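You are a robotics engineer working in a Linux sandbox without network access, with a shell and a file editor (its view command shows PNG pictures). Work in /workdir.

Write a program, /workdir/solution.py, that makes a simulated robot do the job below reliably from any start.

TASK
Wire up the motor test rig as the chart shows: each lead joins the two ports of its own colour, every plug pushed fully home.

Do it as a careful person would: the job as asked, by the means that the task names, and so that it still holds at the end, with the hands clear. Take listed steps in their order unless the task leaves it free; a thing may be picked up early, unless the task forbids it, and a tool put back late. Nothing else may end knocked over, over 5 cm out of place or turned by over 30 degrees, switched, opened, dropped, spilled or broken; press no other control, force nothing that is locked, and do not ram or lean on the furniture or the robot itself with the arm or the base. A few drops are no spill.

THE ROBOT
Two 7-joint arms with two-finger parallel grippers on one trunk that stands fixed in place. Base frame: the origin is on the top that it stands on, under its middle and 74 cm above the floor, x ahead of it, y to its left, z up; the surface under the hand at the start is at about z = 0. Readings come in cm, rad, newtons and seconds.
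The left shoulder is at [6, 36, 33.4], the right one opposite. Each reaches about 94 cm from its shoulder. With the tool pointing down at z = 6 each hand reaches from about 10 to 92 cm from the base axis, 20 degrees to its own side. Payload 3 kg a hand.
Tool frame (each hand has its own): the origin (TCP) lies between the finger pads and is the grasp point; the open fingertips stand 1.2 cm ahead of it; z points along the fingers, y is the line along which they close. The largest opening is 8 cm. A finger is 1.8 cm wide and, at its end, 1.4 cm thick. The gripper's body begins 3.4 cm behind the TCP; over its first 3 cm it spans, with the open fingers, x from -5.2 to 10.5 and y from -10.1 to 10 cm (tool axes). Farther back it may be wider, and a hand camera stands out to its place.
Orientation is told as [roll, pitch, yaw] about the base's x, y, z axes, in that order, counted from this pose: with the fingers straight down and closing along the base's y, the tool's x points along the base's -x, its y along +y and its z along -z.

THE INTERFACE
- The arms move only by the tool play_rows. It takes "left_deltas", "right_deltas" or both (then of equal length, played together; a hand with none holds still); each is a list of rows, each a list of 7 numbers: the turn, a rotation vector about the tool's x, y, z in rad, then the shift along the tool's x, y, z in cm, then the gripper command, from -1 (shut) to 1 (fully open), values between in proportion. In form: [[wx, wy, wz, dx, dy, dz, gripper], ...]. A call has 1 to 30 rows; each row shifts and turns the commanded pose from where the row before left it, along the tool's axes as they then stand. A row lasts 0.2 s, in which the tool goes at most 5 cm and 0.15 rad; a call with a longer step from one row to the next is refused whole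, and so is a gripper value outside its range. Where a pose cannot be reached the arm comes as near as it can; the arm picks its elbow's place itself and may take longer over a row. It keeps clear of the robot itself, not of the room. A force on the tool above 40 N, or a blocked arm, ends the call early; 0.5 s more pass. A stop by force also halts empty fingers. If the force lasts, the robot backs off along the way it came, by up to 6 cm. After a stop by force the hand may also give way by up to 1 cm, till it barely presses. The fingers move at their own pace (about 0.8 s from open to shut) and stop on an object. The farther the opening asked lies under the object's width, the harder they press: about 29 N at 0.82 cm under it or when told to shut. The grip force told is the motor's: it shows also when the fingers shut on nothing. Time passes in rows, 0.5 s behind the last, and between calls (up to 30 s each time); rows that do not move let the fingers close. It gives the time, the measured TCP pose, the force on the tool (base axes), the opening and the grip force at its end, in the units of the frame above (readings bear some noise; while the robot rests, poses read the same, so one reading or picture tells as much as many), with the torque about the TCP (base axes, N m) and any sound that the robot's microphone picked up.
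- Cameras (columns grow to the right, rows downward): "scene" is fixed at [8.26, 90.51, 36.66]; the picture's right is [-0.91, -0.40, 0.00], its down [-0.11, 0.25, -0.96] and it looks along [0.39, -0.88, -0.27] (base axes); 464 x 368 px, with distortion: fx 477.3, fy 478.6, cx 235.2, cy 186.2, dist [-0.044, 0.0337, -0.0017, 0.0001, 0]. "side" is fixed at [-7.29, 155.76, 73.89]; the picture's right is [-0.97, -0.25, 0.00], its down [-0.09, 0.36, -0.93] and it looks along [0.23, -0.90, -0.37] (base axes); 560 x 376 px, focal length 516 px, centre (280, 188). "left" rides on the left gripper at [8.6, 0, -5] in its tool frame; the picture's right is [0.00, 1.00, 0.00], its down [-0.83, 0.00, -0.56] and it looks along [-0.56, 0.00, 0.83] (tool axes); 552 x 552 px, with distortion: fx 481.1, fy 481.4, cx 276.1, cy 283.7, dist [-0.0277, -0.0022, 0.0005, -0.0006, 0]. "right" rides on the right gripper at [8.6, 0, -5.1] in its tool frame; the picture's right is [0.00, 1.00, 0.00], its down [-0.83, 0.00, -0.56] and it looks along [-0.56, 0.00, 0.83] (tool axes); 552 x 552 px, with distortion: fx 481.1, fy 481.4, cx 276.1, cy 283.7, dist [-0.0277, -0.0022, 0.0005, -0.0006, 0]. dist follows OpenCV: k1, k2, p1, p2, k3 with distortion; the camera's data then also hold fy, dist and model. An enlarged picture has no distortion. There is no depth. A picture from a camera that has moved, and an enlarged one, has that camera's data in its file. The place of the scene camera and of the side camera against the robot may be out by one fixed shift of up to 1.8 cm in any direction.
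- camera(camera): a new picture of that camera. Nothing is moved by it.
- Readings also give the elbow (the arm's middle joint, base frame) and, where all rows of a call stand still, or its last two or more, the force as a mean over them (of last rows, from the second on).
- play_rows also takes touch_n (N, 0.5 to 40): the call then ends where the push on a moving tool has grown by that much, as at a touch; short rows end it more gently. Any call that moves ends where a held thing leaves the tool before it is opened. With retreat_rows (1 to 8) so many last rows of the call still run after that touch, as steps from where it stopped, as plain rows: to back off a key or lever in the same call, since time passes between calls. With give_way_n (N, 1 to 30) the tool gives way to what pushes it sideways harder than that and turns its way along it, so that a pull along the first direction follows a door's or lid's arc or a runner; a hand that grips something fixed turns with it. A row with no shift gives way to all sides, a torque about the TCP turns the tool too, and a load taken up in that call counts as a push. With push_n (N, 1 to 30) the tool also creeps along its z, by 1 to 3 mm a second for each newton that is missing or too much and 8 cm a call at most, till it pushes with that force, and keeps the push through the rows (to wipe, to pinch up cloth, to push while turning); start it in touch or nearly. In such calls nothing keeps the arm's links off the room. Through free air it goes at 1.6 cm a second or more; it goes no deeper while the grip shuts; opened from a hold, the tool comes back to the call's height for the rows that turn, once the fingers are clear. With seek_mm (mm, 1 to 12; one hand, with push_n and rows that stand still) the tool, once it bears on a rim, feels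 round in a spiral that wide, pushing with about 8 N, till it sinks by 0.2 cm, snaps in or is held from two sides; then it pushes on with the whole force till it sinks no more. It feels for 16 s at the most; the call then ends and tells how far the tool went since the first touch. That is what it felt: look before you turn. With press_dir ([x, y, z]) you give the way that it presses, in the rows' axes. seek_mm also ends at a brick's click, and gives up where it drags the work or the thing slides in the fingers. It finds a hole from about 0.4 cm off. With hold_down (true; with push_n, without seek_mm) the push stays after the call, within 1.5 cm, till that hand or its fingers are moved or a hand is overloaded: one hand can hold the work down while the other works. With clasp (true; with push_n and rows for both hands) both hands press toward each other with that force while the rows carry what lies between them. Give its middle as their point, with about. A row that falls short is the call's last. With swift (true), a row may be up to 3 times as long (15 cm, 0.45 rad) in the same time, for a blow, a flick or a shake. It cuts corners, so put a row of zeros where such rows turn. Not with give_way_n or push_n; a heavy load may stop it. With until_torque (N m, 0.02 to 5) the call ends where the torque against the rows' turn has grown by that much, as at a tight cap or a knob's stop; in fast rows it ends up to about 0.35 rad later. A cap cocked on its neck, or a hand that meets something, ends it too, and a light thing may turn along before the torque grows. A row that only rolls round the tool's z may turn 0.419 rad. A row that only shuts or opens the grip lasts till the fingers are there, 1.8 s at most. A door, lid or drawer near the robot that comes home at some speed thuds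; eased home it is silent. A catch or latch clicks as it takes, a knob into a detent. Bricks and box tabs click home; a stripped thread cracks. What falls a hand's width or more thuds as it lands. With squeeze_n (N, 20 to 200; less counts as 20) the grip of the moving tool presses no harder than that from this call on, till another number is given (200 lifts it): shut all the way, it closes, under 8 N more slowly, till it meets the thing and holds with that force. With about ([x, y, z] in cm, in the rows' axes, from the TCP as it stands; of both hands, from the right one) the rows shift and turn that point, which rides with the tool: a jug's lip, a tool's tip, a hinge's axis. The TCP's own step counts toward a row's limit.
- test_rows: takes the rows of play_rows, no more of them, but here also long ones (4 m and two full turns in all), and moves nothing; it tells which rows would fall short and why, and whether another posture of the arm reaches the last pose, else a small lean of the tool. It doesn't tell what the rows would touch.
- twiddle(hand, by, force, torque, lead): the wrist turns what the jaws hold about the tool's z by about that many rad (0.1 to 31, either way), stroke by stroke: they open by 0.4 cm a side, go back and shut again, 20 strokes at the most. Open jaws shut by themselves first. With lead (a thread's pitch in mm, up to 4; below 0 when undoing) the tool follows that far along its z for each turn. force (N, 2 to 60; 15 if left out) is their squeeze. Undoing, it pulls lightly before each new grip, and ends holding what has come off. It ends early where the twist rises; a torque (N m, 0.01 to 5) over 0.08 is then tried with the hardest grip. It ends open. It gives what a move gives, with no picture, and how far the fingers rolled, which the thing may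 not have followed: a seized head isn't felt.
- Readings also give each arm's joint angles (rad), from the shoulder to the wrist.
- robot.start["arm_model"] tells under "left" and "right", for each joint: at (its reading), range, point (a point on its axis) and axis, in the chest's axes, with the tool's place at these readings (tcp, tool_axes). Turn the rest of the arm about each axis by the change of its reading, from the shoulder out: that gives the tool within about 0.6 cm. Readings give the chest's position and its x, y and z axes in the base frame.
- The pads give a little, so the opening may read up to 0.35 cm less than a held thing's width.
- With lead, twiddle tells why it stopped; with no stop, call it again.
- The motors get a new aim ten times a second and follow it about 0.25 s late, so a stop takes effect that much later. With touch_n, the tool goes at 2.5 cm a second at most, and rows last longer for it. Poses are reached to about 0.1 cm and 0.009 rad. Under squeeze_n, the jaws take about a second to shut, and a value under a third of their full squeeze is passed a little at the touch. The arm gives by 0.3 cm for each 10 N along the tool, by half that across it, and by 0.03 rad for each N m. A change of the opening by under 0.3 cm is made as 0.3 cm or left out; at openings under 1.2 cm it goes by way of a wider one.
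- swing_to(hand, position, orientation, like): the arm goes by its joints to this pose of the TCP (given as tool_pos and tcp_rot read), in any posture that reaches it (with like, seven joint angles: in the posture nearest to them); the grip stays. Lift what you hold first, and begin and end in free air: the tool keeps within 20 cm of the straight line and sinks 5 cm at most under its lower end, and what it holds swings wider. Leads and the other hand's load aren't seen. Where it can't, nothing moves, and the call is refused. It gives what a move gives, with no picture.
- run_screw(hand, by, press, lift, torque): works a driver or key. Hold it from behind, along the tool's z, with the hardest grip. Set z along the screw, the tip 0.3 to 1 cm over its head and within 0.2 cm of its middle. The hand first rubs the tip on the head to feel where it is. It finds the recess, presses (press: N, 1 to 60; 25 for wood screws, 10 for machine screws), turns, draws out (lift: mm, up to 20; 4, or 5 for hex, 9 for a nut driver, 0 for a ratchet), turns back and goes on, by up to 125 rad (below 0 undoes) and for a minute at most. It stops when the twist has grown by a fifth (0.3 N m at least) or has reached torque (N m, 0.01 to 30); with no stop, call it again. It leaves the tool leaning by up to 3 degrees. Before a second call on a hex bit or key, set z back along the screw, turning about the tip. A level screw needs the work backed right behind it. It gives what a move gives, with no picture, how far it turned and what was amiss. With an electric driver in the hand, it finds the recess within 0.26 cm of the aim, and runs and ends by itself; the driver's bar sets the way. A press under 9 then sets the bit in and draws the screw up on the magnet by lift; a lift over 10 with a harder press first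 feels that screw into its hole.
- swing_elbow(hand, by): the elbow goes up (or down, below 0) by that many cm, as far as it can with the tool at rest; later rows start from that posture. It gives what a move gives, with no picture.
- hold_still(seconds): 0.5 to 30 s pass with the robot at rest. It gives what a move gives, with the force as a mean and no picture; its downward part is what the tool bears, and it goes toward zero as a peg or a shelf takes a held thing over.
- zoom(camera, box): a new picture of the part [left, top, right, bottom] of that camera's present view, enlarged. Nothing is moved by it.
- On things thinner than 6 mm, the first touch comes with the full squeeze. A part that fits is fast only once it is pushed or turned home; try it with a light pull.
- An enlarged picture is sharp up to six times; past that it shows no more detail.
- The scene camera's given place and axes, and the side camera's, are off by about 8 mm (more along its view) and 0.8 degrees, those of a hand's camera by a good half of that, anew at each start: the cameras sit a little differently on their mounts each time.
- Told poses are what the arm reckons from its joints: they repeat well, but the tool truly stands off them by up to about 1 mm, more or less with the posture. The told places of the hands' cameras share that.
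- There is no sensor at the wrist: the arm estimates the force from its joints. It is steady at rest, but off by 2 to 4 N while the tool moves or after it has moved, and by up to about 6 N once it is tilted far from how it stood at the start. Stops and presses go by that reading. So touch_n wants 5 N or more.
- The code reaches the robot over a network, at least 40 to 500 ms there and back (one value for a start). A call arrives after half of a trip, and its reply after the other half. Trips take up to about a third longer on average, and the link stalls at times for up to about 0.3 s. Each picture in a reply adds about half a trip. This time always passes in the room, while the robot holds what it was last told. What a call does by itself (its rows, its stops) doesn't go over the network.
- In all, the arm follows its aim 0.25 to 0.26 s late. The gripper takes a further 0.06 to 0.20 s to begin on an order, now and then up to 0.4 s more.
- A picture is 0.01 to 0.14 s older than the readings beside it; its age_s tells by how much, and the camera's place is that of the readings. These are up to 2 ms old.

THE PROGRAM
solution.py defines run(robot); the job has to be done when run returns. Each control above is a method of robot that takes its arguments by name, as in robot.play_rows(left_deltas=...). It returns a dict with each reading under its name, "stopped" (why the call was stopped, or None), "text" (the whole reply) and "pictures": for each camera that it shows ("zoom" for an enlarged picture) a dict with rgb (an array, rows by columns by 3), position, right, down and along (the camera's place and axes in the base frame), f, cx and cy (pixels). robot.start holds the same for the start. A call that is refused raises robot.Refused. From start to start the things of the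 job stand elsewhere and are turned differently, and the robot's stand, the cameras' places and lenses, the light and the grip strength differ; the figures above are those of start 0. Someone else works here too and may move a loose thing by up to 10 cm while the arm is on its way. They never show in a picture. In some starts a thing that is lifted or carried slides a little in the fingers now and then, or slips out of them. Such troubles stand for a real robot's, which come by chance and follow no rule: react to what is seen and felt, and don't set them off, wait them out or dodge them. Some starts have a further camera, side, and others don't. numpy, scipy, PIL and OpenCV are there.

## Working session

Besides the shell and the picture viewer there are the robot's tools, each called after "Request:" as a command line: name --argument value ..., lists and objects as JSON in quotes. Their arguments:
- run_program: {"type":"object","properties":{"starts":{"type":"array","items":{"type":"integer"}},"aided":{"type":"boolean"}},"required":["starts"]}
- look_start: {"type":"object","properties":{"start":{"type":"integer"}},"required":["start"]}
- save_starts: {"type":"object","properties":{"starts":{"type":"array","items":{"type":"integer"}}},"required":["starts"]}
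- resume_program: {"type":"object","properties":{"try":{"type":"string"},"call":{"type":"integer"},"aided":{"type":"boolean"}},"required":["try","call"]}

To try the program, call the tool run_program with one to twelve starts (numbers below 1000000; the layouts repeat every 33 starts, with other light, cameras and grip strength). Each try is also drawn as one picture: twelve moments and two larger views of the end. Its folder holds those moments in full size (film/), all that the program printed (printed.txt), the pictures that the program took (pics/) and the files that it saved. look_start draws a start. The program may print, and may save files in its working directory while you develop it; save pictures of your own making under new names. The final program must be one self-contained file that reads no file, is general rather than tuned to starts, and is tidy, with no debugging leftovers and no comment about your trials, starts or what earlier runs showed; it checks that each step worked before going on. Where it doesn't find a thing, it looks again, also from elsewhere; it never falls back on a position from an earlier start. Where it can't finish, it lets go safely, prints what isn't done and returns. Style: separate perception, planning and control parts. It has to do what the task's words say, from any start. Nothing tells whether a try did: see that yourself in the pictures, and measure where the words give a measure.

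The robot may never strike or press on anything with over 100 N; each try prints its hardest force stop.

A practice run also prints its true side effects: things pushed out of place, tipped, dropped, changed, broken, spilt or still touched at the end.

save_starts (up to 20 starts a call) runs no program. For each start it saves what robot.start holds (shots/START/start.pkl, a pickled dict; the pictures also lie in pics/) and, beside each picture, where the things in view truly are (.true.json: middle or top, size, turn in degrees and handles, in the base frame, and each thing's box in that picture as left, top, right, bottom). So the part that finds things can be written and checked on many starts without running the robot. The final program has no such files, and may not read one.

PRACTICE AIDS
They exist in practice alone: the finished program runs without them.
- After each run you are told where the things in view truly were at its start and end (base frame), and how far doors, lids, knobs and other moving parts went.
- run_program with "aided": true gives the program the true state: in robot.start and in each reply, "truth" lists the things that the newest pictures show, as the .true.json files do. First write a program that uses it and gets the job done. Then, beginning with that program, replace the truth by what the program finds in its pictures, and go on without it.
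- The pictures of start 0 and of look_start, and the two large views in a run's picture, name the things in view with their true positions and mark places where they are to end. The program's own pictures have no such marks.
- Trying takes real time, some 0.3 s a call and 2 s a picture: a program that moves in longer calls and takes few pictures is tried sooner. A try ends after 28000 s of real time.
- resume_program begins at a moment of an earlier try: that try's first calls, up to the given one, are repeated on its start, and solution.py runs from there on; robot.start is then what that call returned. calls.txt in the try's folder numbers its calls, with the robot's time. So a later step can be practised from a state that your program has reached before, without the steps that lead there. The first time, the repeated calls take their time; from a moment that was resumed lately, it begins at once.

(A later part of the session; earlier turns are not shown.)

View /workdir/dev/a.png

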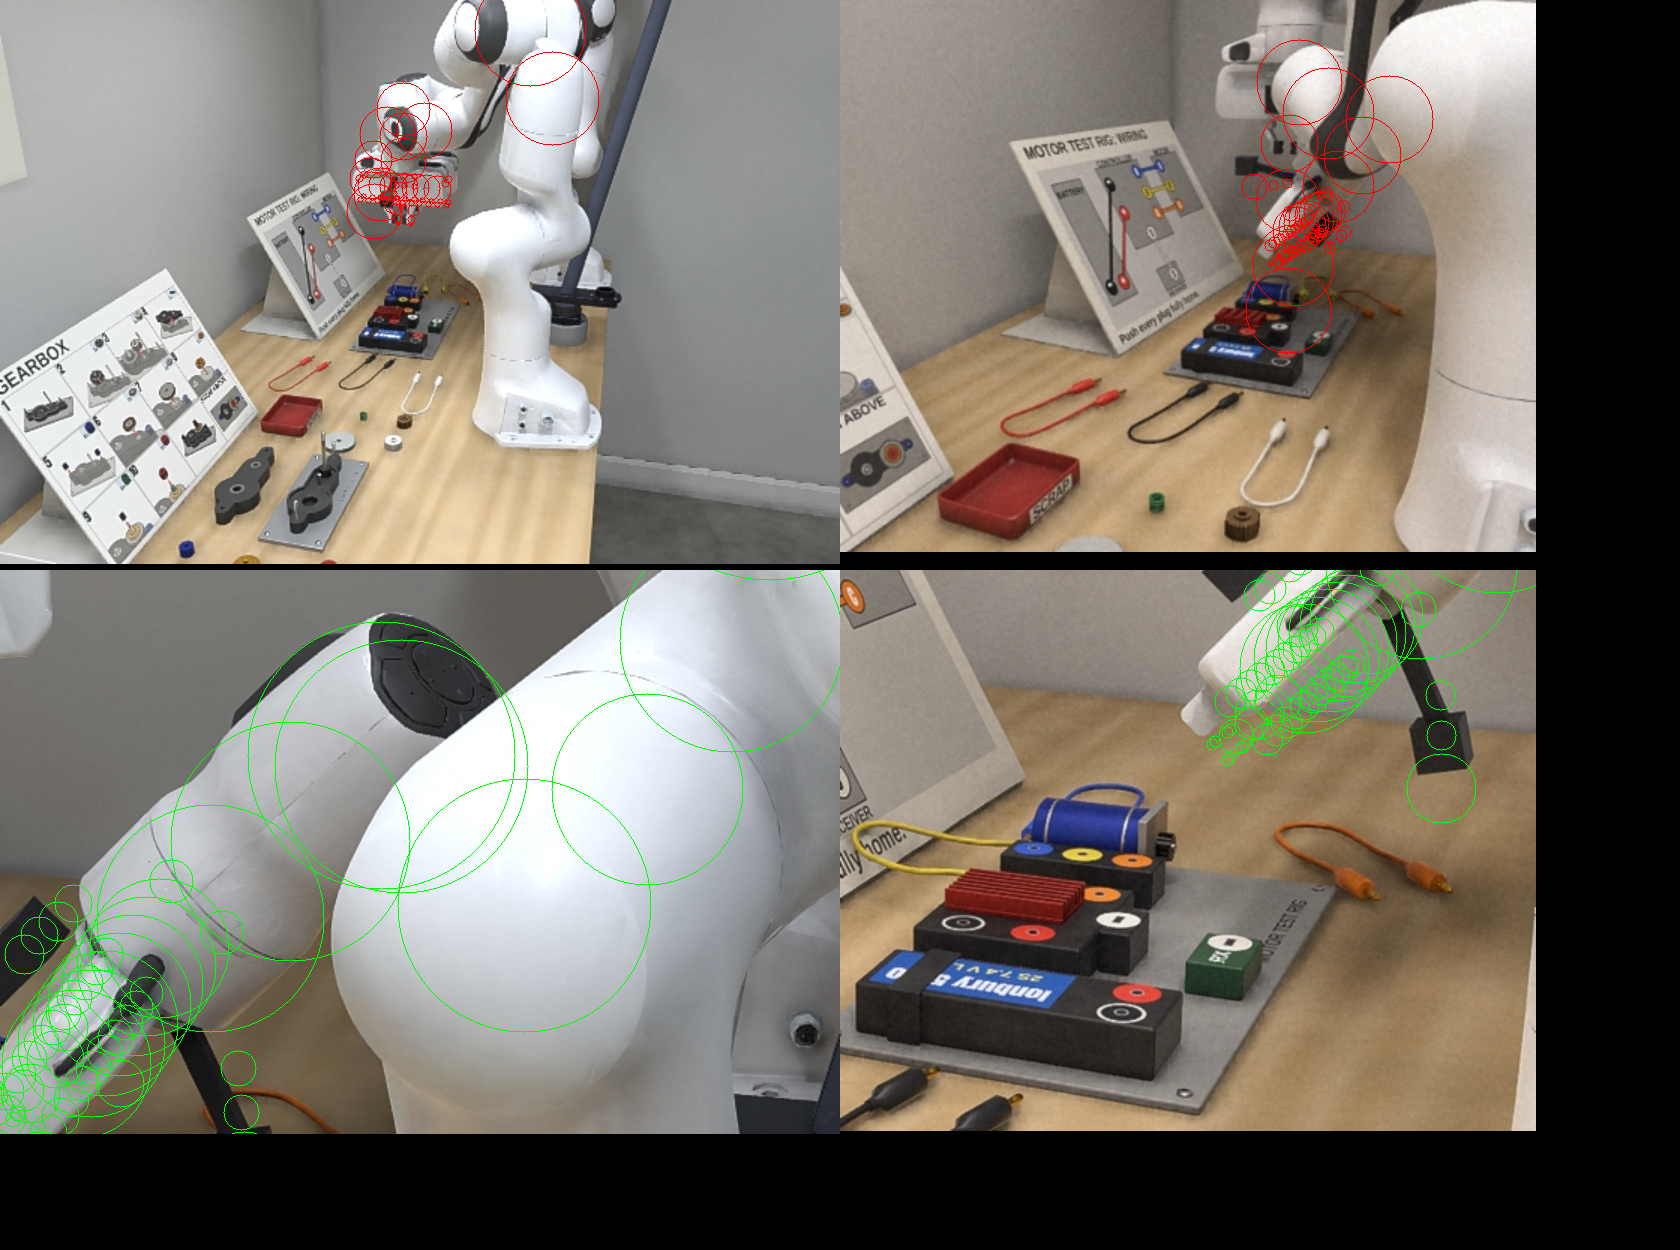

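```bash
cd /workdir && ls -la . src dev runs && cat src/a_geometry.py && cat src/c_arm.py
```

```text
.:
total 40
drwxr-xr-x  8 agent agent 4096 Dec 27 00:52 .
drwxr-xr-x 22 root  root  4096 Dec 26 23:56 ..
drwxr-xr-x  2 agent agent 4096 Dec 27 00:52 dev
drwxr-xr-x  2 agent agent 4096 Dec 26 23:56 pics
drwxr-xr-x 20 agent agent 4096 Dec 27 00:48 runs
drwxr-xr-x 35 agent agent 4096 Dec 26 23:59 shots
-rw-r--r--  1 agent agent 8054 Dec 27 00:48 solution.py
drwxr-xr-x  2 agent agent 4096 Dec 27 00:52 src
drwxr-xr-x  3 agent agent 4096 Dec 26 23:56 start0

dev:
total 12480
drwxr-xr-x 2 agent agent    4096 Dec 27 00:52 .
drwxr-xr-x 8 agent agent    4096 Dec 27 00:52 ..
-rw-r--r-- 1 agent agent 2205656 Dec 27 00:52 a.png
-rw-r--r-- 1 agent agent 1779171 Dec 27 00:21 b.png
-rw-r--r-- 1 agent agent     618 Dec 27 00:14 ba0.pkl
-rw-r--r-- 1 agent agent    2822 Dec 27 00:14 ba0.py
-rw-r--r-- 1 agent agent    1806 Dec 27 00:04 base.py
-rw-r--r-- 1 agent agent    1161 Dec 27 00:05 cam.py
-rw-r--r-- 1 agent agent    1401 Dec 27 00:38 kin.py
-rw-r--r-- 1 agent agent    1671 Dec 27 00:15 kin0.py
-rwxr-xr-x 1 agent agent     228 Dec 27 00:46 last.sh
-rw-r--r-- 1 agent agent    3746 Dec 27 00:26 lib1.py
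-rw-r--r-- 1 agent agent    7232 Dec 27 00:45 lib2.py
-rw-r--r-- 1 agent agent     509 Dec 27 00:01 m.py
-rw-r--r-- 1 agent agent 3222057 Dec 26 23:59 m0.png
-rw-r--r-- 1 agent agent 3112771 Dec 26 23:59 m1.png
-rw-r--r-- 1 agent agent 2380531 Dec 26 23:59 m2.png
-rw-r--r-- 1 agent agent     674 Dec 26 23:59 mont.py
-rw-r--r-- 1 agent agent     718 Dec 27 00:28 t1.py
-rw-r--r-- 1 agent agent     681 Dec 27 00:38 t2.py
-rw-r--r-- 1 agent agent    1394 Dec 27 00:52 t3.py

runs:
total 80
drwxr-xr-x 20 agent agent 4096 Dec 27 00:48 .
drwxr-xr-x  8 agent agent 4096 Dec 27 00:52 ..
drwxr-xr-x  3 agent agent 4096 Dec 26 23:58 002_start1
drwxr-xr-x  4 agent agent 4096 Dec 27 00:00 004_start0
drwxr-xr-x  4 agent agent 4096 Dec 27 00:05 005_start0
drwxr-xr-x  4 agent agent 4096 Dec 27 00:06 006_start0
drwxr-xr-x  4 agent agent 4096 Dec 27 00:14 007_start0
drwxr-xr-x  3 agent agent 4096 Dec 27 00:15 008_start0
drwxr-xr-x  4 agent agent 4096 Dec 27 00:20 009_start0
drwxr-xr-x  4 agent agent 4096 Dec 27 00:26 010_start0
drwxr-xr-x  4 agent agent 4096 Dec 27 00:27 011_start0
drwxr-xr-x  4 agent agent 4096 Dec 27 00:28 012_start0
drwxr-xr-x  4 agent agent 4096 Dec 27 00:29 013_start0
drwxr-xr-x  4 agent agent 4096 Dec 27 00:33 014_start0
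drwxr-xr-x  4 agent agent 4096 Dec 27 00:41 015_start0
drwxr-xr-x  4 agent agent 4096 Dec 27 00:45 016_start0
drwxr-xr-x  3 agent agent 4096 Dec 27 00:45 017_start0
drwxr-xr-x  4 agent agent 4096 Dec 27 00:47 018_start0
drwxr-xr-x  4 agent agent 4096 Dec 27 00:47 019_start0
drwxr-xr-x  4 agent agent 4096 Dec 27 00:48 020_start0

src:
total 20
drwxr-xr-x 2 agent agent 4096 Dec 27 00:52 .
drwxr-xr-x 8 agent agent 4096 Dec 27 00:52 ..
-rw-r--r-- 1 agent agent 2715 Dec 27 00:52 a_geometry.py
-rw-r--r-- 1 agent agent 6138 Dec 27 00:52 c_arm.py
import itertools

import cv2
import numpy as np
from scipy.optimize import least_squares
from scipy.spatial.transform import Rotation

# =============================================================================
# Geometry (cm, rad; a pose is a 4 x 4 matrix, and most helpers take stacks)
# =============================================================================

DEG = np.pi / 180
UP = np.array([0.0, 0.0, 1.0])
TOOL_DOWN = np.diag([-1.0, 1.0, -1.0])
HANDS = ("left", "right")


class Trouble(Exception):
    """A step did not work out; the job decides how to go on."""


def other(hand):
    return "left" if hand == "right" else "right"


def unit(v):
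    v = np.asarray(v, float)
    return v / np.maximum(np.linalg.norm(v, axis=-1, keepdims=True), 1e-9)


def length(v):
    return np.linalg.norm(v, axis=-1)


def flat(angle):
    """The level unit vector at this angle from the base's x."""
    return np.array([np.cos(angle), np.sin(angle), 0.0])


def make_pose(position=(0, 0, 0), axes=np.eye(3)):
    pose = np.eye(4)
    pose[:3, :3], pose[:3, 3] = axes, position
    return pose


def turn(axis, angle):
    return make_pose(axes=Rotation.from_euler(axis, angle).as_matrix())


def tool_pose(position, yaw, pitch=0.0, roll=0.0):
    """Yaw 0 has the hand's camera toward the robot; pitch over 0 lifts the camera."""
    return make_pose(position, Rotation.from_euler("xyz", [roll, pitch, yaw]).as_matrix() @ TOOL_DOWN)


def shifted(pose, by):
    pose = np.array(pose)
    pose[..., :3, 3] += by
    return pose


def backed(pose, by):
    """The pose drawn back along its own z."""
    return shifted(pose, -by * pose[..., :3, 2])


def apply(pose, points):
    return np.asarray(points, float) @ np.swapaxes(pose[..., :3, :3], -1, -2) + (
        pose[..., None, :3, 3] if np.ndim(points) > 1 else pose[..., :3, 3])


def inverse(pose):
    return np.linalg.inv(pose)


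def angle_between(a, b):
    return Rotation.from_matrix(a[:3, :3].T @ b[:3, :3]).magnitude()


def straight(a, b, step, turn_step=0.1):
    """Poses from a (left out) to b, on a line and about one axis."""
    spin = Rotation.from_matrix(b[:3, :3] @ a[:3, :3].T).as_rotvec()
    shift = b[:3, 3] - a[:3, 3]
    count = int(np.ceil(max(length(shift) / step, length(spin) / turn_step, 1e-3)))
    return np.array([make_pose(a[:3, 3] + s * shift, Rotation.from_rotvec(s * spin).as_matrix() @ a[:3, :3])
                     for s in np.arange(1, count + 1) / count])


def box_distance(points, low, high):
    """Signed distance from points to an axis-parallel box."""
    outside = np.maximum(np.subtract(low, points), np.subtract(points, high))
    return length(np.maximum(outside, 0)) + np.minimum(outside.max(-1), 0)


# =============================================================================
# Planning: the arms, the room, and ways through it
# =============================================================================

def hand_balls():
    """The hand as balls (x, y, z, radius) in the tool frame, the fingers left out."""
    balls = [(x, y, -4.2, 0.8) for x in (-1.25, 1.25) for y in np.linspace(-9.4, 9.4, 11)]
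    balls += [(0, y, -7.2, 3.1) for y in np.linspace(-7.2, 7.2, 7)]
    balls += [(x, y, -9.0, 1.0) for x in (-1.6, 1.6) for y in (-9.3, 9.3)]
    balls += [(-4.4, y, z, 0.85) for y in (-1.2, 1.2) for z in (-6.3, -8.5)]
    balls += [(9.0, 0, -5.7, 1.8), (7.0, 0, -7.6, 0.8), (5.5, 0, -9.0, 0.8)]
    balls += [(0, 0, -13.0, 4.8), (0, 0, -18.0, 5.0), (0, 0, -23.5, 5.5)]
    return np.array(balls)


HAND_BALLS = hand_balls()


def finger_balls(opening):
    y = opening / 2
    return np.array([ball for s in (-1, 1) for ball in (
        *[(x, s * (y + d), 0.85, 0.36) for x in (-0.56, 0.56) for d in (0.35, 1.05)],
        (0, s * (y + 0.8), -0.3, 0.95), (0, s * (y + 1.3), -2.2, 1.3))])


class Arm:
    """Kinematics of one arm, for many postures at once."""

    def __init__(self, start, hand):
        model = start["arm_model"][hand]
        chest = make_pose(start["chest position"], np.array(start["chest axes"]).T)
        self.side = 1 if hand == "left" else -1
        self.at = np.array(model["at"])
        self.points = apply(chest, model["point"])
        self.axes = unit(np.array(model["axis"]) @ chest[:3, :3].T)
        self.tool = chest @ make_pose(model["tcp"], Rotation.from_matrix(np.array(model["tool_axes"]).T).as_matrix())
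        self.low, self.high = np.array(model["range"]).T
        self.skew = np.array([np.cross(np.eye(3), axis) for axis in self.axes])

    def frames(self, joints):
        """The tool's poses, and a point on each joint's axis with that axis."""
        change = (joints - self.at)[..., None, None]
        turns = np.eye(3) + np.sin(change) * self.skew + (1 - np.cos(change)) * (self.skew @ self.skew)
        axes, shift = np.tile(np.eye(3), (len(joints), 1, 1)), np.zeros((len(joints), 3))
        points, lines = [], []
        for i in range(7):
            points.append(axes @ self.points[i] + shift)
            lines.append(axes @ self.axes[i])
            axes = axes @ turns[:, i]
            shift = points[-1] - axes @ self.points[i]
        poses = np.tile(np.eye(4), (len(joints), 1, 1))
        poses[:, :3, :3], poses[:, :3, 3] = axes @ self.tool[:3, :3], axes @ self.tool[:3, 3] + shift
        return poses, np.stack(points, 1), np.stack(lines, 1)

    def poses(self, joints):
        return self.frames(joints)[0]

    def margins(self, joints):
        return np.minimum(joints - self.low, self.high - joints)

    def step(self, joints, goals, ease=0.0, damping=1e-4):
        """One least-squares step toward the goals; ease moves the elbow toward a restful posture."""
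        poses, points, lines = self.frames(joints)
        jacobian = np.concatenate([np.cross(lines, poses[:, None, :3, 3] - points) / 100, lines], 2)
        spin = Rotation.from_matrix(goals[..., :3, :3] @ poses[:, :3, :3].transpose(0, 2, 1)).as_rotvec()
        error = np.concatenate([(goals[..., :3, 3] - poses[:, :3, 3]) / 100, spin], 1)
        wish = np.maximum(0.55 - (joints - self.low), 0) - np.maximum(0.55 - (self.high - joints), 0)
        wish[:, 2] -= 0.12 * joints[:, 2]
        wish *= ease
        need = error - (wish[:, None] @ jacobian)[:, 0]
        gram = jacobian.transpose(0, 2, 1) @ jacobian + damping * np.eye(6)
        move = wish + (jacobian @ np.linalg.solve(gram, need[..., None]))[..., 0]
        return joints + move / np.maximum(1, np.abs(move).max(1, keepdims=True) / 0.6), length(error)

    def follow(self, joints, goals):
        """The postures that the arm takes by itself on a short way to the goals."""
        for _ in range(4):
            joints, error = self.step(joints, goals)
        return joints, error < 3e-3

    def strain(self, joints):
        """How awkward postures are; infinite where they will not do."""
        margins = self.margins(joints)
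        elbow = self.frames(joints)[1][:, 3]
        cost = (np.maximum(1 - margins / 0.5, 0) ** 2).sum(1) + 0.2 * joints[:, 2] ** 2
        fit = (margins > [0.2, 0.2, 0.2, 0.07, 0.25, 0.27, 0.27]).all(1)
        return np.where(fit & (elbow[:, 2] > 42) & (elbow[:, 1] * self.side > 12), cost, np.inf)

    def postures(self, goals, near=None):
        """The best posture for each goal, and its strain."""
        seeds = np.array([[0.5, 0.2, 0, 2.3, a, 0.8, b] for a in (-1.6, 0, 1.6) for b in (-2.8, -0.8, 1.2)])
        joints, targets = np.tile(seeds, (len(goals), 1)), np.repeat(goals, len(seeds), 0)
        for i in range(26):
            joints, error = self.step(joints, targets, ease=0.7 * (i < 22), damping=2e-3 if i < 18 else 1e-4)
            joints = np.clip(joints, self.low, self.high)
        cost = np.where(error < 2e-3, self.strain(joints), np.inf)
        if near is not None:
            cost = cost + 0.05 * length(joints - near)
        cost = cost.reshape(len(goals), -1)
        best = cost.argmin(1)
        return joints.reshape(len(goals), -1, 7)[np.arange(len(goals)), best], cost.min(1)

    def balls(self, joints, opening):
        """Centres and radii of balls that fill the arm, the hand first."""
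        poses, points, lines = self.frames(joints)
        hand = np.vstack([finger_balls(opening), HAND_BALLS])
        shoulder, upper, elbow, wrist = (points[:, i] for i in (0, 2, 3, 4))
        along, across = lines[:, 4], lines[:, 5] * BULGE[self.side]
        links = [(wrist, 5.5), (wrist + 8 * across, 5.5), (wrist - 9 * along + 8 * across, 4.0),
                 (wrist - 17 * along + 6 * across, 4.5), (wrist - 25 * along + across, 6.0),
                 (wrist - 33 * along, 6.5), (elbow, 8.5), (0.25 * shoulder + 0.75 * upper, 7.0)]
        centres = np.concatenate([apply(poses, hand[:, :3]), np.stack([c for c, _ in links], 1)], 1)
        return centres, np.r_[hand[:, 3], [r for _, r in links]]


BULGE = {1: 1, -1: 1}
```

```bash
cd /workdir && cat dev/cam.py dev/ba0.py dev/last.sh dev/lib2.py dev/t3.py dev/m.py; cat solution.py | head -80
```

```text
import numpy as np,cv2,json,pickle
def load(path):
    c=json.load(open(path[:-4]+'.json')); c={k:(np.array(v) if isinstance(v,list) else v) for k,v in c.items()}
    c['rgb']=cv2.imread(path)[:,:,::-1].copy(); return c
def proj(c,P):
    P=np.asarray(P,float)-c['position']; z=P@c['along']; x=P@c['right']/z; y=P@c['down']/z
    if 'dist' in c:
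        k1,k2,p1,p2,k3=c['dist']; r2=np.minimum(x*x+y*y,2); d=1+k1*r2+k2*r2**2+k3*r2**3
        x,y=x*d+2*p1*x*y+p2*(r2+2*x*x),y*d+p1*(r2+2*y*y)+2*p2*x*y
    u=np.stack([c['f']*x+c['cx'],c.get('fy',c['f'])*y+c['cy']],-1)
    u[z<=0]=-1000
    return u
def ray(c,uv):
    uv=np.asarray(uv,float).reshape(-1,1,2)
    K=np.array([[c['f'],0,c['cx']],[0,c.get('fy',c['f']),c['cy']],[0,0,1]])
    n=cv2.undistortPoints(uv,K,np.array(c.get('dist',np.zeros(5)),float)).reshape(-1,2)
    d=n[:,:1]*c['right']+n[:,1:]*c['down']+c['along']; return d/np.linalg.norm(d,axis=1,keepdims=True)
def ortho(c,x0,x1,y0,y1,res,z=0):
    X,Y=np.meshgrid(np.arange(x1,x0,-res),np.arange(y1,y0,-res),indexing='ij')
    u=proj(c,np.stack([X,Y,X*0+z],-1)).astype(np.float32)
    return cv2.remap(c['rgb'],u[...,0],u[...,1],cv2.INTER_LINEAR)
import sys; sys.path.insert(0,'/workdir/dev')
from cam import *
from scipy.spatial.transform import Rotation as Rot
from scipy.optimize import least_squares
from scipy.ndimage import map_coordinates
np.set_printoptions(precision=3,suppress=True,linewidth=150)
log=pickle.load(open('runs/007_start0/cal.pkl','rb'))[:14]
names='mB mY mO cB cY cO cK cR cW rW bR bK'.split()
P=np.array([(2.8,-5.9),(0,-5.9),(-2.8,-5.9),(2.8,0),(0,0),(-2.8,0),(2.1,6.6),(-1.6,6.6),(-4.9,3.3),(-10.2,3.0),(-8.7,12.9),(-8.7,15.3)])+[37.4,0.7]
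P=np.c_[P,np.full(12,3.0)]
def corr(c,e):
    c=dict(c); R=np.column_stack([c['right'],c['down'],c['along']]); c['position']=c['position']+R@e[:3]
    R=R@Rot.from_rotvec(e[3:]).as_matrix(); c['right'],c['down'],c['along']=R.T; return c
def disc(c,p,rng,R=1.05):
    im=cv2.GaussianBlur(c['rgb'].astype(np.float32),(0,0),0.7)
    a=np.linspace(0,2*np.pi,48,endpoint=False); D=np.c_[np.cos(a),np.sin(a),0*a]
    def samp(X):
        u=proj(c,X); return np.stack([map_coordinates(im[...,k],[u[...,1],u[...,0]],order=1) for k in range(3)],-1)
    if rng>0:
        g=np.arange(-rng,rng+.01,.07); O=np.stack(np.meshgrid(g,g,[0]),-1).reshape(-1,3)+p
        d=samp(O[:,None]+D*(R-.1)).max(-1)-samp(O[:,None]+D*(R+.1)).max(-1)
        p=O[np.argmax(np.minimum(d,40).mean(1))]
    for it in range(2):
        r=np.arange(R-.16,R+.161,.01); S=samp(p+D[:,None]*r[:,None]).max(-1)
        G=np.maximum(-np.gradient(S,axis=1),0); G=np.maximum(G-.4*G.max(1,keepdims=True),0)
        rr=(G*r).sum(1)/(G.sum(1)+1e-6)
        f=least_squares(lambda x:D[:,:2]@x[:2]+x[2]-rr,[0,0,R],loss='cauchy',f_scale=.01)
        p=p+[f.x[0],f.x[1],0]
    return proj(c,p[None])[0],f.x[2],np.mean(abs(f.fun)<.03)
E={'left':np.zeros(6),'right':np.zeros(6)}
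for rng in (0.9,0.3,0):
    obs=[]
    for i,(n,r,c) in enumerate(log):
        for j in range(12):
            u,rad,q=disc(corr(c,E[n]),P[j],rng)
            if q>.7 and u.min()>20 and u.max()<530: obs.append((i,j,u,rad))
    def res(x):
        Ee={'left':x[:6],'right':x[6:12]};Q=x[12:].reshape(-1,3)
        cs=[corr(c,Ee[n]) for n,r,c in log]
        return np.concatenate([proj(cs[i],Q[j][None])[0]-u for i,j,u,_ in obs])
    f=least_squares(res,np.r_[E['left'],E['right'],P.ravel()],loss='soft_l1',f_scale=1)
    E={'left':f.x[:6],'right':f.x[6:12]};P=f.x[12:].reshape(-1,3)
    print(len(obs),np.sqrt(np.mean(f.fun**2)),E)
for j in range(12): print(names[j],P[j],P[j]-P[4],np.median([o[3] for o in obs if o[1]==j]))
R=f.fun.reshape(-1,2)
for i in range(len(log)):
    m=np.array([o[0]==i for o in obs]); print(i,m.sum(),R[m].mean(0),R[m].std(0))
for n,r,c in log:
    Rt=Rot.from_euler('xyz',r[n+'_tcp_rot']).as_matrix()@np.diag([-1,1,-1])
    print(n,Rt.T@(c['position']-r[n+'_tool_pos']),Rt.T@c['along'],Rt.T@c['right'])
pickle.dump((E,P),open('dev/ba0.pkl','wb'))
#!/bin/bash
d=$(ls -dt /workdir/runs/* | head -1); echo $d
cat $d/printed.txt | cut -c1-420
f=$(ls $d/pics/*.png 2>/dev/null| grep -v 000_ | tail -${2:-12})
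[ -n "$f" ] && python3 /workdir/dev/m.py /workdir/dev/a.png ${1:-3} $f
import numpy as np, cv2, pickle, time
from scipy.spatial.transform import Rotation as Rot
np.set_printoptions(precision=2,suppress=True,linewidth=160)
UP=np.array([0.,0,1]); FLIP=np.diag([-1.,1,-1]); D=np.pi/180
def unit(v): v=np.array(v,float); return v/np.linalg.norm(v)
def rotm(axis,ang):
    x,y,z=axis; K=np.array([[0,-z,y],[z,0,-x],[-y,x,0]]); return np.eye(3)+np.sin(ang)*K+(1-np.cos(ang))*K@K
def axes(pose): return Rot.from_euler('xyz',pose[3:6]).as_matrix()@FLIP
def mkpose(p,R,yaw):
    e=Rot.from_matrix(R@FLIP).as_euler('xyz'); e[2]+=2*np.pi*np.round((yaw-e[2])/(2*np.pi)); return np.r_[p,e]
def P(x,y,z,yaw=0,pitch=0,roll=0): return np.array([x,y,z,roll*D,pitch*D,yaw*D])
def grip(w): return float(np.clip(w/4-1,-1,1))
class Kin:
    def __init__(k,s,n):
        m=s['arm_model'][n]; c=np.array(s['chest position']); C=np.array(s['chest axes']).T
        k.at=np.array(m['at']);k.pt=np.array(m['point'])@C.T+c;k.ax=np.array(m['axis'])@C.T;k.ax/=np.linalg.norm(k.ax,axis=1)[:,None];k.tcp=C@m['tcp']+c;k.R=C@np.array(m['tool_axes']).T;k.rng=np.array(m['range'])
    def fk(k,q):
        R=np.eye(3);t=np.zeros(3);Pp=[];A=[]
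        for i in range(7):
            Pp.append(R@k.pt[i]+t);A.append(R@k.ax[i]); Ri=rotm(k.ax[i],q[i]-k.at[i])
            t=t+R@(k.pt[i]-Ri@k.pt[i]);R=R@Ri
        return R@k.tcp+t,R@k.R,np.array(Pp),np.array(A)
    def step(k,q,p,R):
        for it in range(3):
            pp,RR,Pp,A=k.fk(q)
            J=np.vstack([np.cross(A,pp-Pp).T/100,A.T]); e=np.r_[(p-pp)/100,Rot.from_matrix(R@RR.T).as_rotvec()]
            q=q+J.T@np.linalg.solve(J@J.T+1e-5*np.eye(6),e)
        return q
class Rig:
    def __init__(s,robot):
        s.r=robot; s.last=robot.start; s.yaw={'left':0,'right':0}; s.g={n:(1.0 if s.last[n+'_grip_width']>7 else -1.0 if s.last[n+'_grasp_force']>5 else grip(s.last[n+'_grip_width'])) for n in s.yaw}
        s.yaw={'left':-1.5,'right':1.5}
        s.yaw={n:s.pose(n)[5] for n in s.yaw}
    def pose(s,n):
        v=np.r_[s.last[n+'_tool_pos'],s.last[n+'_tcp_rot']]; v[5]+=2*np.pi*np.round((s.yaw[n]-v[5])/(2*np.pi)); return v
    def take(s,r):
        s.last=r; s.yaw={n:s.pose(n)[5] for n in s.yaw}; return r
    def rows(s,goals,step=3.,rstep=.12):
        n=1
        for h,g in goals.items():
            d=g-s.pose(h); n=max(n,int(np.ceil(np.linalg.norm(d[:3])/step)),int(np.ceil(np.linalg.norm(d[3:])/rstep)))
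        out={};path={}
        for h,g in goals.items():
            ps=np.linspace(s.pose(h),g,n+1); Rs=[axes(p) for p in ps]; path[h]=ps
            out[h+'_deltas']=[[*map(float,Rot.from_matrix(Rs[i].T@Rs[i+1]).as_rotvec()),*map(float,Rs[i].T@(ps[i+1,:3]-ps[i,:3])),s.g[h]] for i in range(n)]
        return out,path,n
    def go(s,goals,step=3.,rstep=.12,say='',**kw):
        out,path,n=s.rows(goals,step,rstep)
        for i in range(0,n,30):
            for h in goals: s.yaw[h]=path[h][min(i+30,n)][5]
            r=s.take(s.r.play_rows(**{k:v[i:i+30] for k,v in out.items()},**kw))
            if r['stopped']: break
        for h,g in goals.items():
            e=s.pose(h)-g
            print(f"{say} {h} t={r['t']} {s.pose(h)[:3]} {s.pose(h)[3:]/D} F={r[h+'_ft_force']} w={r[h+'_grip_width']} q={np.array(r[h+'_joint angles'])}", 'SHORT '+str(e) if np.linalg.norm(e[:3])>.4 or np.linalg.norm(e[3:])>.03 else '', s.extra(r))
        return r
    def extra(s,r): return ' | '.join(r['text'].split('chest axes')[1].split('\n')[1:])
    def fingers(s,h,w,**kw):
        s.g[h]=grip(w); r=s.take(s.r.play_rows(**{h+'_deltas':[[0,0,0,0,0,0,s.g[h]]]},**kw)); print('grip',h,r[h+'_grip_width'],r[h+'_grasp_force'],s.extra(r)); return r
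    def truth(s,cam,name):
        r=s.r.camera(camera=cam); T=[t for t in r['truth'] if name in t['name']]; print(T); return T
import numpy as np,pickle
from scipy.spatial.transform import Rotation as Rot
class Arm:
    def __init__(k,s,n):
        m=s['arm_model'][n]; c=np.array(s['chest position']); C=np.array(s['chest axes']).T
        k.at=np.array(m['at']);k.pt=np.array(m['point'])@C.T+c;k.ax=np.array(m['axis'])@C.T;k.ax/=np.linalg.norm(k.ax,axis=1)[:,None];k.tcp=C@m['tcp']+c;k.R=C@np.array(m['tool_axes']).T;k.rng=np.array(m['range'])
        k.K=np.array([np.cross(np.eye(3),a) for a in k.ax]); k.K2=k.K@k.K
    def fk(k,q):
        d=(q-k.at)[...,None,None]; Ri=np.eye(3)+np.sin(d)*k.K+(1-np.cos(d))*k.K2
        R=np.broadcast_to(np.eye(3),(len(q),3,3));t=np.zeros((len(q),3));P=[];A=[]
        for i in range(7):
            p=R@k.pt[i]+t;P.append(p);A.append(R@k.ax[i]);R=R@Ri[:,i];t=p-R@k.pt[i]
        return R@k.tcp+t,R@k.R,np.stack(P,1),np.stack(A,1)
    def solve(k,q,p,R,n=30,lam=1e-3):
        for it in range(n):
            pp,RR,P,A=k.fk(q)
            J=np.concatenate([np.cross(A,pp[:,None]-P)/100,A],2).transpose(0,2,1)
            e=np.concatenate([(p-pp)/100,Rot.from_matrix(R@RR.transpose(0,2,1)).as_rotvec()],1)
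            dq=(J.transpose(0,2,1)@np.linalg.solve(J@J.transpose(0,2,1)+lam*np.eye(6),e[...,None]))[...,0]
            q=q+dq/np.maximum(1,np.abs(dq).max(1,keepdims=True)/.5)
        return q,np.linalg.norm(e,axis=1)
    def margin(k,q): return np.minimum(q-k.rng[:,0],k.rng[:,1]-q)
class Rig2(Rig):
    def __init__(s,robot):
        super().__init__(robot); s.k={h:Arm(robot.start,h) for h in ('left','right')}
    def best(s,h,b):
        k=s.k[h]; rg=np.random.default_rng(0)
        q0=rg.uniform([-1,-.5,-1.5,1.8,-2.8,0,-3.6],[2.5,1.5,1.5,2.8,2.8,2,2],(300,7))
        q,e=k.solve(q0,b[:3],axes(b)); q=q[e<1e-3]; mid=k.rng.mean(1); q=(q-mid+np.pi)%(2*np.pi)-np.pi+mid
        el=k.fk(q)[2][:,3]; m=k.margin(q).min(1); ay=abs(el[:,1]); ok=(el[:,2]>45)&(ay<46)&(ay>20)&(abs(q[:,2])<1.6)
        sc=np.minimum(m,.5)-.1*abs(q[:,2])-9*~ok
        i=np.argmax(sc); print('best',h,q[i],'%.2f'%m[i],el[i]); return q[i]
    def swing(s,h,b):
        q=s.best(h,b); s.yaw[h]=b[5]; e=Rot.from_matrix(axes(b)@FLIP).as_euler('xyz')
        r=s.take(s.r.swing_to(hand=h,position=list(b[:3]),orientation=list(e),like=list(q)))
        print('swing',h,r['t'],s.pose(h)[:3],s.pose(h)[3:]/D,np.array(r[h+'_joint angles']),s.extra(r)); return r
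    def test(s,goals,step=1):
        out,path,n=s.rows(goals,step); r=s.r.test_rows(**out); print('TEST',n,r['text'][:400]); return r
    def plugs(s,cam,name):
        r=s.r.camera(camera=cam); T=[t for t in r['truth'] if name in t['name']]
        for t in T: print('   ',t['name'],t['centre'],t.get('tilt'),t.get('corners',''))
        return T
    def mv(s,h,b,step=2,**kw):
        out,path,n=s.rows({h:b},step)
        for i in range(0,n,30):
            s.yaw[h]=path[h][min(i+30,n)][5]
            r=s.take(s.r.play_rows(**{k:v[i:i+30] for k,v in out.items()},**kw))
            if r['stopped']: return r
        if np.linalg.norm((s.pose(h)-b)[:3])>1.5: raise RuntimeError(('short',s.pose(h),b,r[h+'_joint angles']))
        return r
    def tiltpick(s,h,c,yaw,th,back):
        a=np.array([-np.cos(yaw*D),-np.sin(yaw*D),0]); g=np.array(c)-back*a
        s.swing(h,P(g[0],g[1],14,yaw,th))
        s.mv(h,P(g[0],g[1],2.5,yaw,th))
        s.mv(h,P(g[0],g[1],1.9,yaw,th)); s.go({h:P(g[0],g[1],.9,yaw,th)},step=.07,touch_n=7)
        p=s.pose(h); p[2]+=.12; s.mv(h,p)
        s.fingers(h,0)
        s.mv(h,P(g[0],g[1],24,yaw,th))
import sys; sys.path.insert(0,'dev')
from cam import *
exec(open('src/a_geometry.py').read()); exec(open('src/c_arm.py').read())
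s=pickle.load(open('shots/0/start.pkl','rb')); A={h:Arm(s,h) for h in HANDS}
def draw(f,qs):
    c=load(f); im=cv2.resize(c['rgb'][:,:,::-1],None,fx=1.5,fy=1.5)
    for h,q in qs.items():
        C,r=A[h].balls(np.array([q]),1.5); u=proj(c,C[0]); d=(C[0]-c['position'])@c['along']
        for ui,ri,di in zip(u,r,d): cv2.circle(im,tuple((ui*1.5).astype(int)),int(ri*c['f']/di*1.5),(0,0,255) if h=='left' else (0,255,0),1)
    o=np.zeros((830,840,3),np.uint8); o[:im.shape[0],:im.shape[1]]=im; return o
ims=[draw('runs/015_start0/pics/020_side.png',{'left':[0.73,-0.17,0.11,2.5,0.03,0.81,-0.75]}),
 draw('runs/015_start0/pics/028_scene.png',{'left':[0.73,0.2,0.22,2.48,-1.45,0.53,-0.88]}),
 draw('runs/013_start0/pics/028_zoom.png',{'right':[-0.98,-0.9,2.15,2.77,0.07,-0.34,1.38]}),
 draw('runs/011_start0/pics/041_zoom.png',{'right':[-0.48,-0.74,1.91,2.92,0.46,-0.09,1.1]})]
cv2.imwrite('dev/a.png',np.vstack([np.hstack(ims[:2])[:570],np.hstack(ims[2:])[:680]]))
import time;t=time.time()
G=np.array([tool_pose((37,0,5.7),y*DEG,-15*DEG) for y in range(-180,180,15)])
for h in HANDS:
    q,c=A[h].postures(G); print(h,time.time()-t)
    for y,a,b in zip(range(-180,180,15),q,c): print(y,a.round(2),round(b,2))
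print(A['left'].axes.round(2),A['right'].axes.round(2))
import sys,cv2,numpy as np
# usage: m.py out cols files...
out=sys.argv[1];cols=int(sys.argv[2]);fs=sys.argv[3:]
ims=[]
for f in fs:
    im=cv2.imread(f); 
    s=552/max(im.shape[:2]); im=cv2.resize(im,None,fx=s,fy=s)
    c=np.zeros((552,552,3),np.uint8); c[:im.shape[0],:im.shape[1]]=im[:552,:552]
    cv2.putText(c,f.split('/')[-1][:-4],(3,15),0,0.5,(0,255,0),1); ims.append(c)
while len(ims)%cols: ims.append(ims[0]*0)
cv2.imwrite(out,np.vstack([np.hstack(ims[i:i+cols]) for i in range(0,len(ims),cols)]))
import numpy as np, cv2, pickle, time
from scipy.spatial.transform import Rotation as Rot
np.set_printoptions(precision=2,suppress=True,linewidth=160)
UP=np.array([0.,0,1]); FLIP=np.diag([-1.,1,-1]); D=np.pi/180
def unit(v): v=np.array(v,float); return v/np.linalg.norm(v)
def rotm(axis,ang):
    x,y,z=axis; K=np.array([[0,-z,y],[z,0,-x],[-y,x,0]]); return np.eye(3)+np.sin(ang)*K+(1-np.cos(ang))*K@K
def axes(pose): return Rot.from_euler('xyz',pose[3:6]).as_matrix()@FLIP
def mkpose(p,R,yaw):
    e=Rot.from_matrix(R@FLIP).as_euler('xyz'); e[2]+=2*np.pi*np.round((yaw-e[2])/(2*np.pi)); return np.r_[p,e]
def P(x,y,z,yaw=0,pitch=0,roll=0): return np.array([x,y,z,roll*D,pitch*D,yaw*D])
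def grip(w): return float(np.clip(w/4-1,-1,1))
class Kin:
    def __init__(k,s,n):
        m=s['arm_model'][n]; c=np.array(s['chest position']); C=np.array(s['chest axes']).T
        k.at=np.array(m['at']);k.pt=np.array(m['point'])@C.T+c;k.ax=np.array(m['axis'])@C.T;k.ax/=np.linalg.norm(k.ax,axis=1)[:,None];k.tcp=C@m['tcp']+c;k.R=C@np.array(m['tool_axes']).T;k.rng=np.array(m['range'])
    def fk(k,q):
        R=np.eye(3);t=np.zeros(3);Pp=[];A=[]
        for i in range(7):
            Pp.append(R@k.pt[i]+t);A.append(R@k.ax[i]); Ri=rotm(k.ax[i],q[i]-k.at[i])
            t=t+R@(k.pt[i]-Ri@k.pt[i]);R=R@Ri
        return R@k.tcp+t,R@k.R,np.array(Pp),np.array(A)
    def step(k,q,p,R):
        for it in range(3):
            pp,RR,Pp,A=k.fk(q)
            J=np.vstack([np.cross(A,pp-Pp).T/100,A.T]); e=np.r_[(p-pp)/100,Rot.from_matrix(R@RR.T).as_rotvec()]
            q=q+J.T@np.linalg.solve(J@J.T+1e-5*np.eye(6),e)
        return q
class Rig:
    def __init__(s,robot):
        s.r=robot; s.last=robot.start; s.yaw={'left':0,'right':0}; s.g={n:(1.0 if s.last[n+'_grip_width']>7 else -1.0 if s.last[n+'_grasp_force']>5 else grip(s.last[n+'_grip_width'])) for n in s.yaw}
        s.yaw={'left':-1.5,'right':1.5}
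        s.yaw={n:s.pose(n)[5] for n in s.yaw}
    def pose(s,n):
        v=np.r_[s.last[n+'_tool_pos'],s.last[n+'_tcp_rot']]; v[5]+=2*np.pi*np.round((s.yaw[n]-v[5])/(2*np.pi)); return v
    def take(s,r):
        s.last=r; s.yaw={n:s.pose(n)[5] for n in s.yaw}; return r
    def rows(s,goals,step=3.,rstep=.12):
        n=1
        for h,g in goals.items():
            d=g-s.pose(h); n=max(n,int(np.ceil(np.linalg.norm(d[:3])/step)),int(np.ceil(np.linalg.norm(d[3:])/rstep)))
        out={};path={}
        for h,g in goals.items():
            ps=np.linspace(s.pose(h),g,n+1); Rs=[axes(p) for p in ps]; path[h]=ps
            out[h+'_deltas']=[[*map(float,Rot.from_matrix(Rs[i].T@Rs[i+1]).as_rotvec()),*map(float,Rs[i].T@(ps[i+1,:3]-ps[i,:3])),s.g[h]] for i in range(n)]
        return out,path,n
    def go(s,goals,step=3.,rstep=.12,say='',**kw):
        out,path,n=s.rows(goals,step,rstep)
        for i in range(0,n,30):
            for h in goals: s.yaw[h]=path[h][min(i+30,n)][5]
            r=s.take(s.r.play_rows(**{k:v[i:i+30] for k,v in out.items()},**kw))
            if r['stopped']: break
        for h,g in goals.items():
            e=s.pose(h)-g
            print(f"{say} {h} t={r['t']} {s.pose(h)[:3]} {s.pose(h)[3:]/D} F={r[h+'_ft_force']} w={r[h+'_grip_width']} q={np.array(r[h+'_joint angles'])}", 'SHORT '+str(e) if np.linalg.norm(e[:3])>.4 or np.linalg.norm(e[3:])>.03 else '', s.extra(r))
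        return r
    def extra(s,r): return ' | '.join(r['text'].split('chest axes')[1].split('\n')[1:])
    def fingers(s,h,w,**kw):
        s.g[h]=grip(w); r=s.take(s.r.play_rows(**{h+'_deltas':[[0,0,0,0,0,0,s.g[h]]]},**kw)); print('grip',h,r[h+'_grip_width'],r[h+'_grasp_force'],s.extra(r)); return r
    def truth(s,cam,name):
        r=s.r.camera(camera=cam); T=[t for t in r['truth'] if name in t['name']]; print(T); return T
import numpy as np,pickle
from scipy.spatial.transform import Rotation as Rot
class Arm:
    def __init__(k,s,n):
        m=s['arm_model'][n]; c=np.array(s['chest position']); C=np.array(s['chest axes']).T
        k.at=np.array(m['at']);k.pt=np.array(m['point'])@C.T+c;k.ax=np.array(m['axis'])@C.T;k.ax/=np.linalg.norm(k.ax,axis=1)[:,None];k.tcp=C@m['tcp']+c;k.R=C@np.array(m['tool_axes']).T;k.rng=np.array(m['range'])
        k.K=np.array([np.cross(np.eye(3),a) for a in k.ax]); k.K2=k.K@k.K
    def fk(k,q):
        d=(q-k.at)[...,None,None]; Ri=np.eye(3)+np.sin(d)*k.K+(1-np.cos(d))*k.K2
        R=np.broadcast_to(np.eye(3),(len(q),3,3));t=np.zeros((len(q),3));P=[];A=[]
        for i in range(7):
            p=R@k.pt[i]+t;P.append(p);A.append(R@k.ax[i]);R=R@Ri[:,i];t=p-R@k.pt[i]
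        return R@k.tcp+t,R@k.R,np.stack(P,1),np.stack(A,1)
    def solve(k,q,p,R,n=30,lam=1e-3):
        for it in range(n):
            pp,RR,P,A=k.fk(q)
            J=np.concatenate([np.cross(A,pp[:,None]-P)/100,A],2).transpose(0,2,1)
            e=np.concatenate([(p-pp)/100,Rot.from_matrix(R@RR.transpose(0,2,1)).as_rotvec()],1)
            dq=(J.transpose(0,2,1)@np.linalg.solve(J@J.transpose(0,2,1)+lam*np.eye(6),e[...,None]))[...,0]
```

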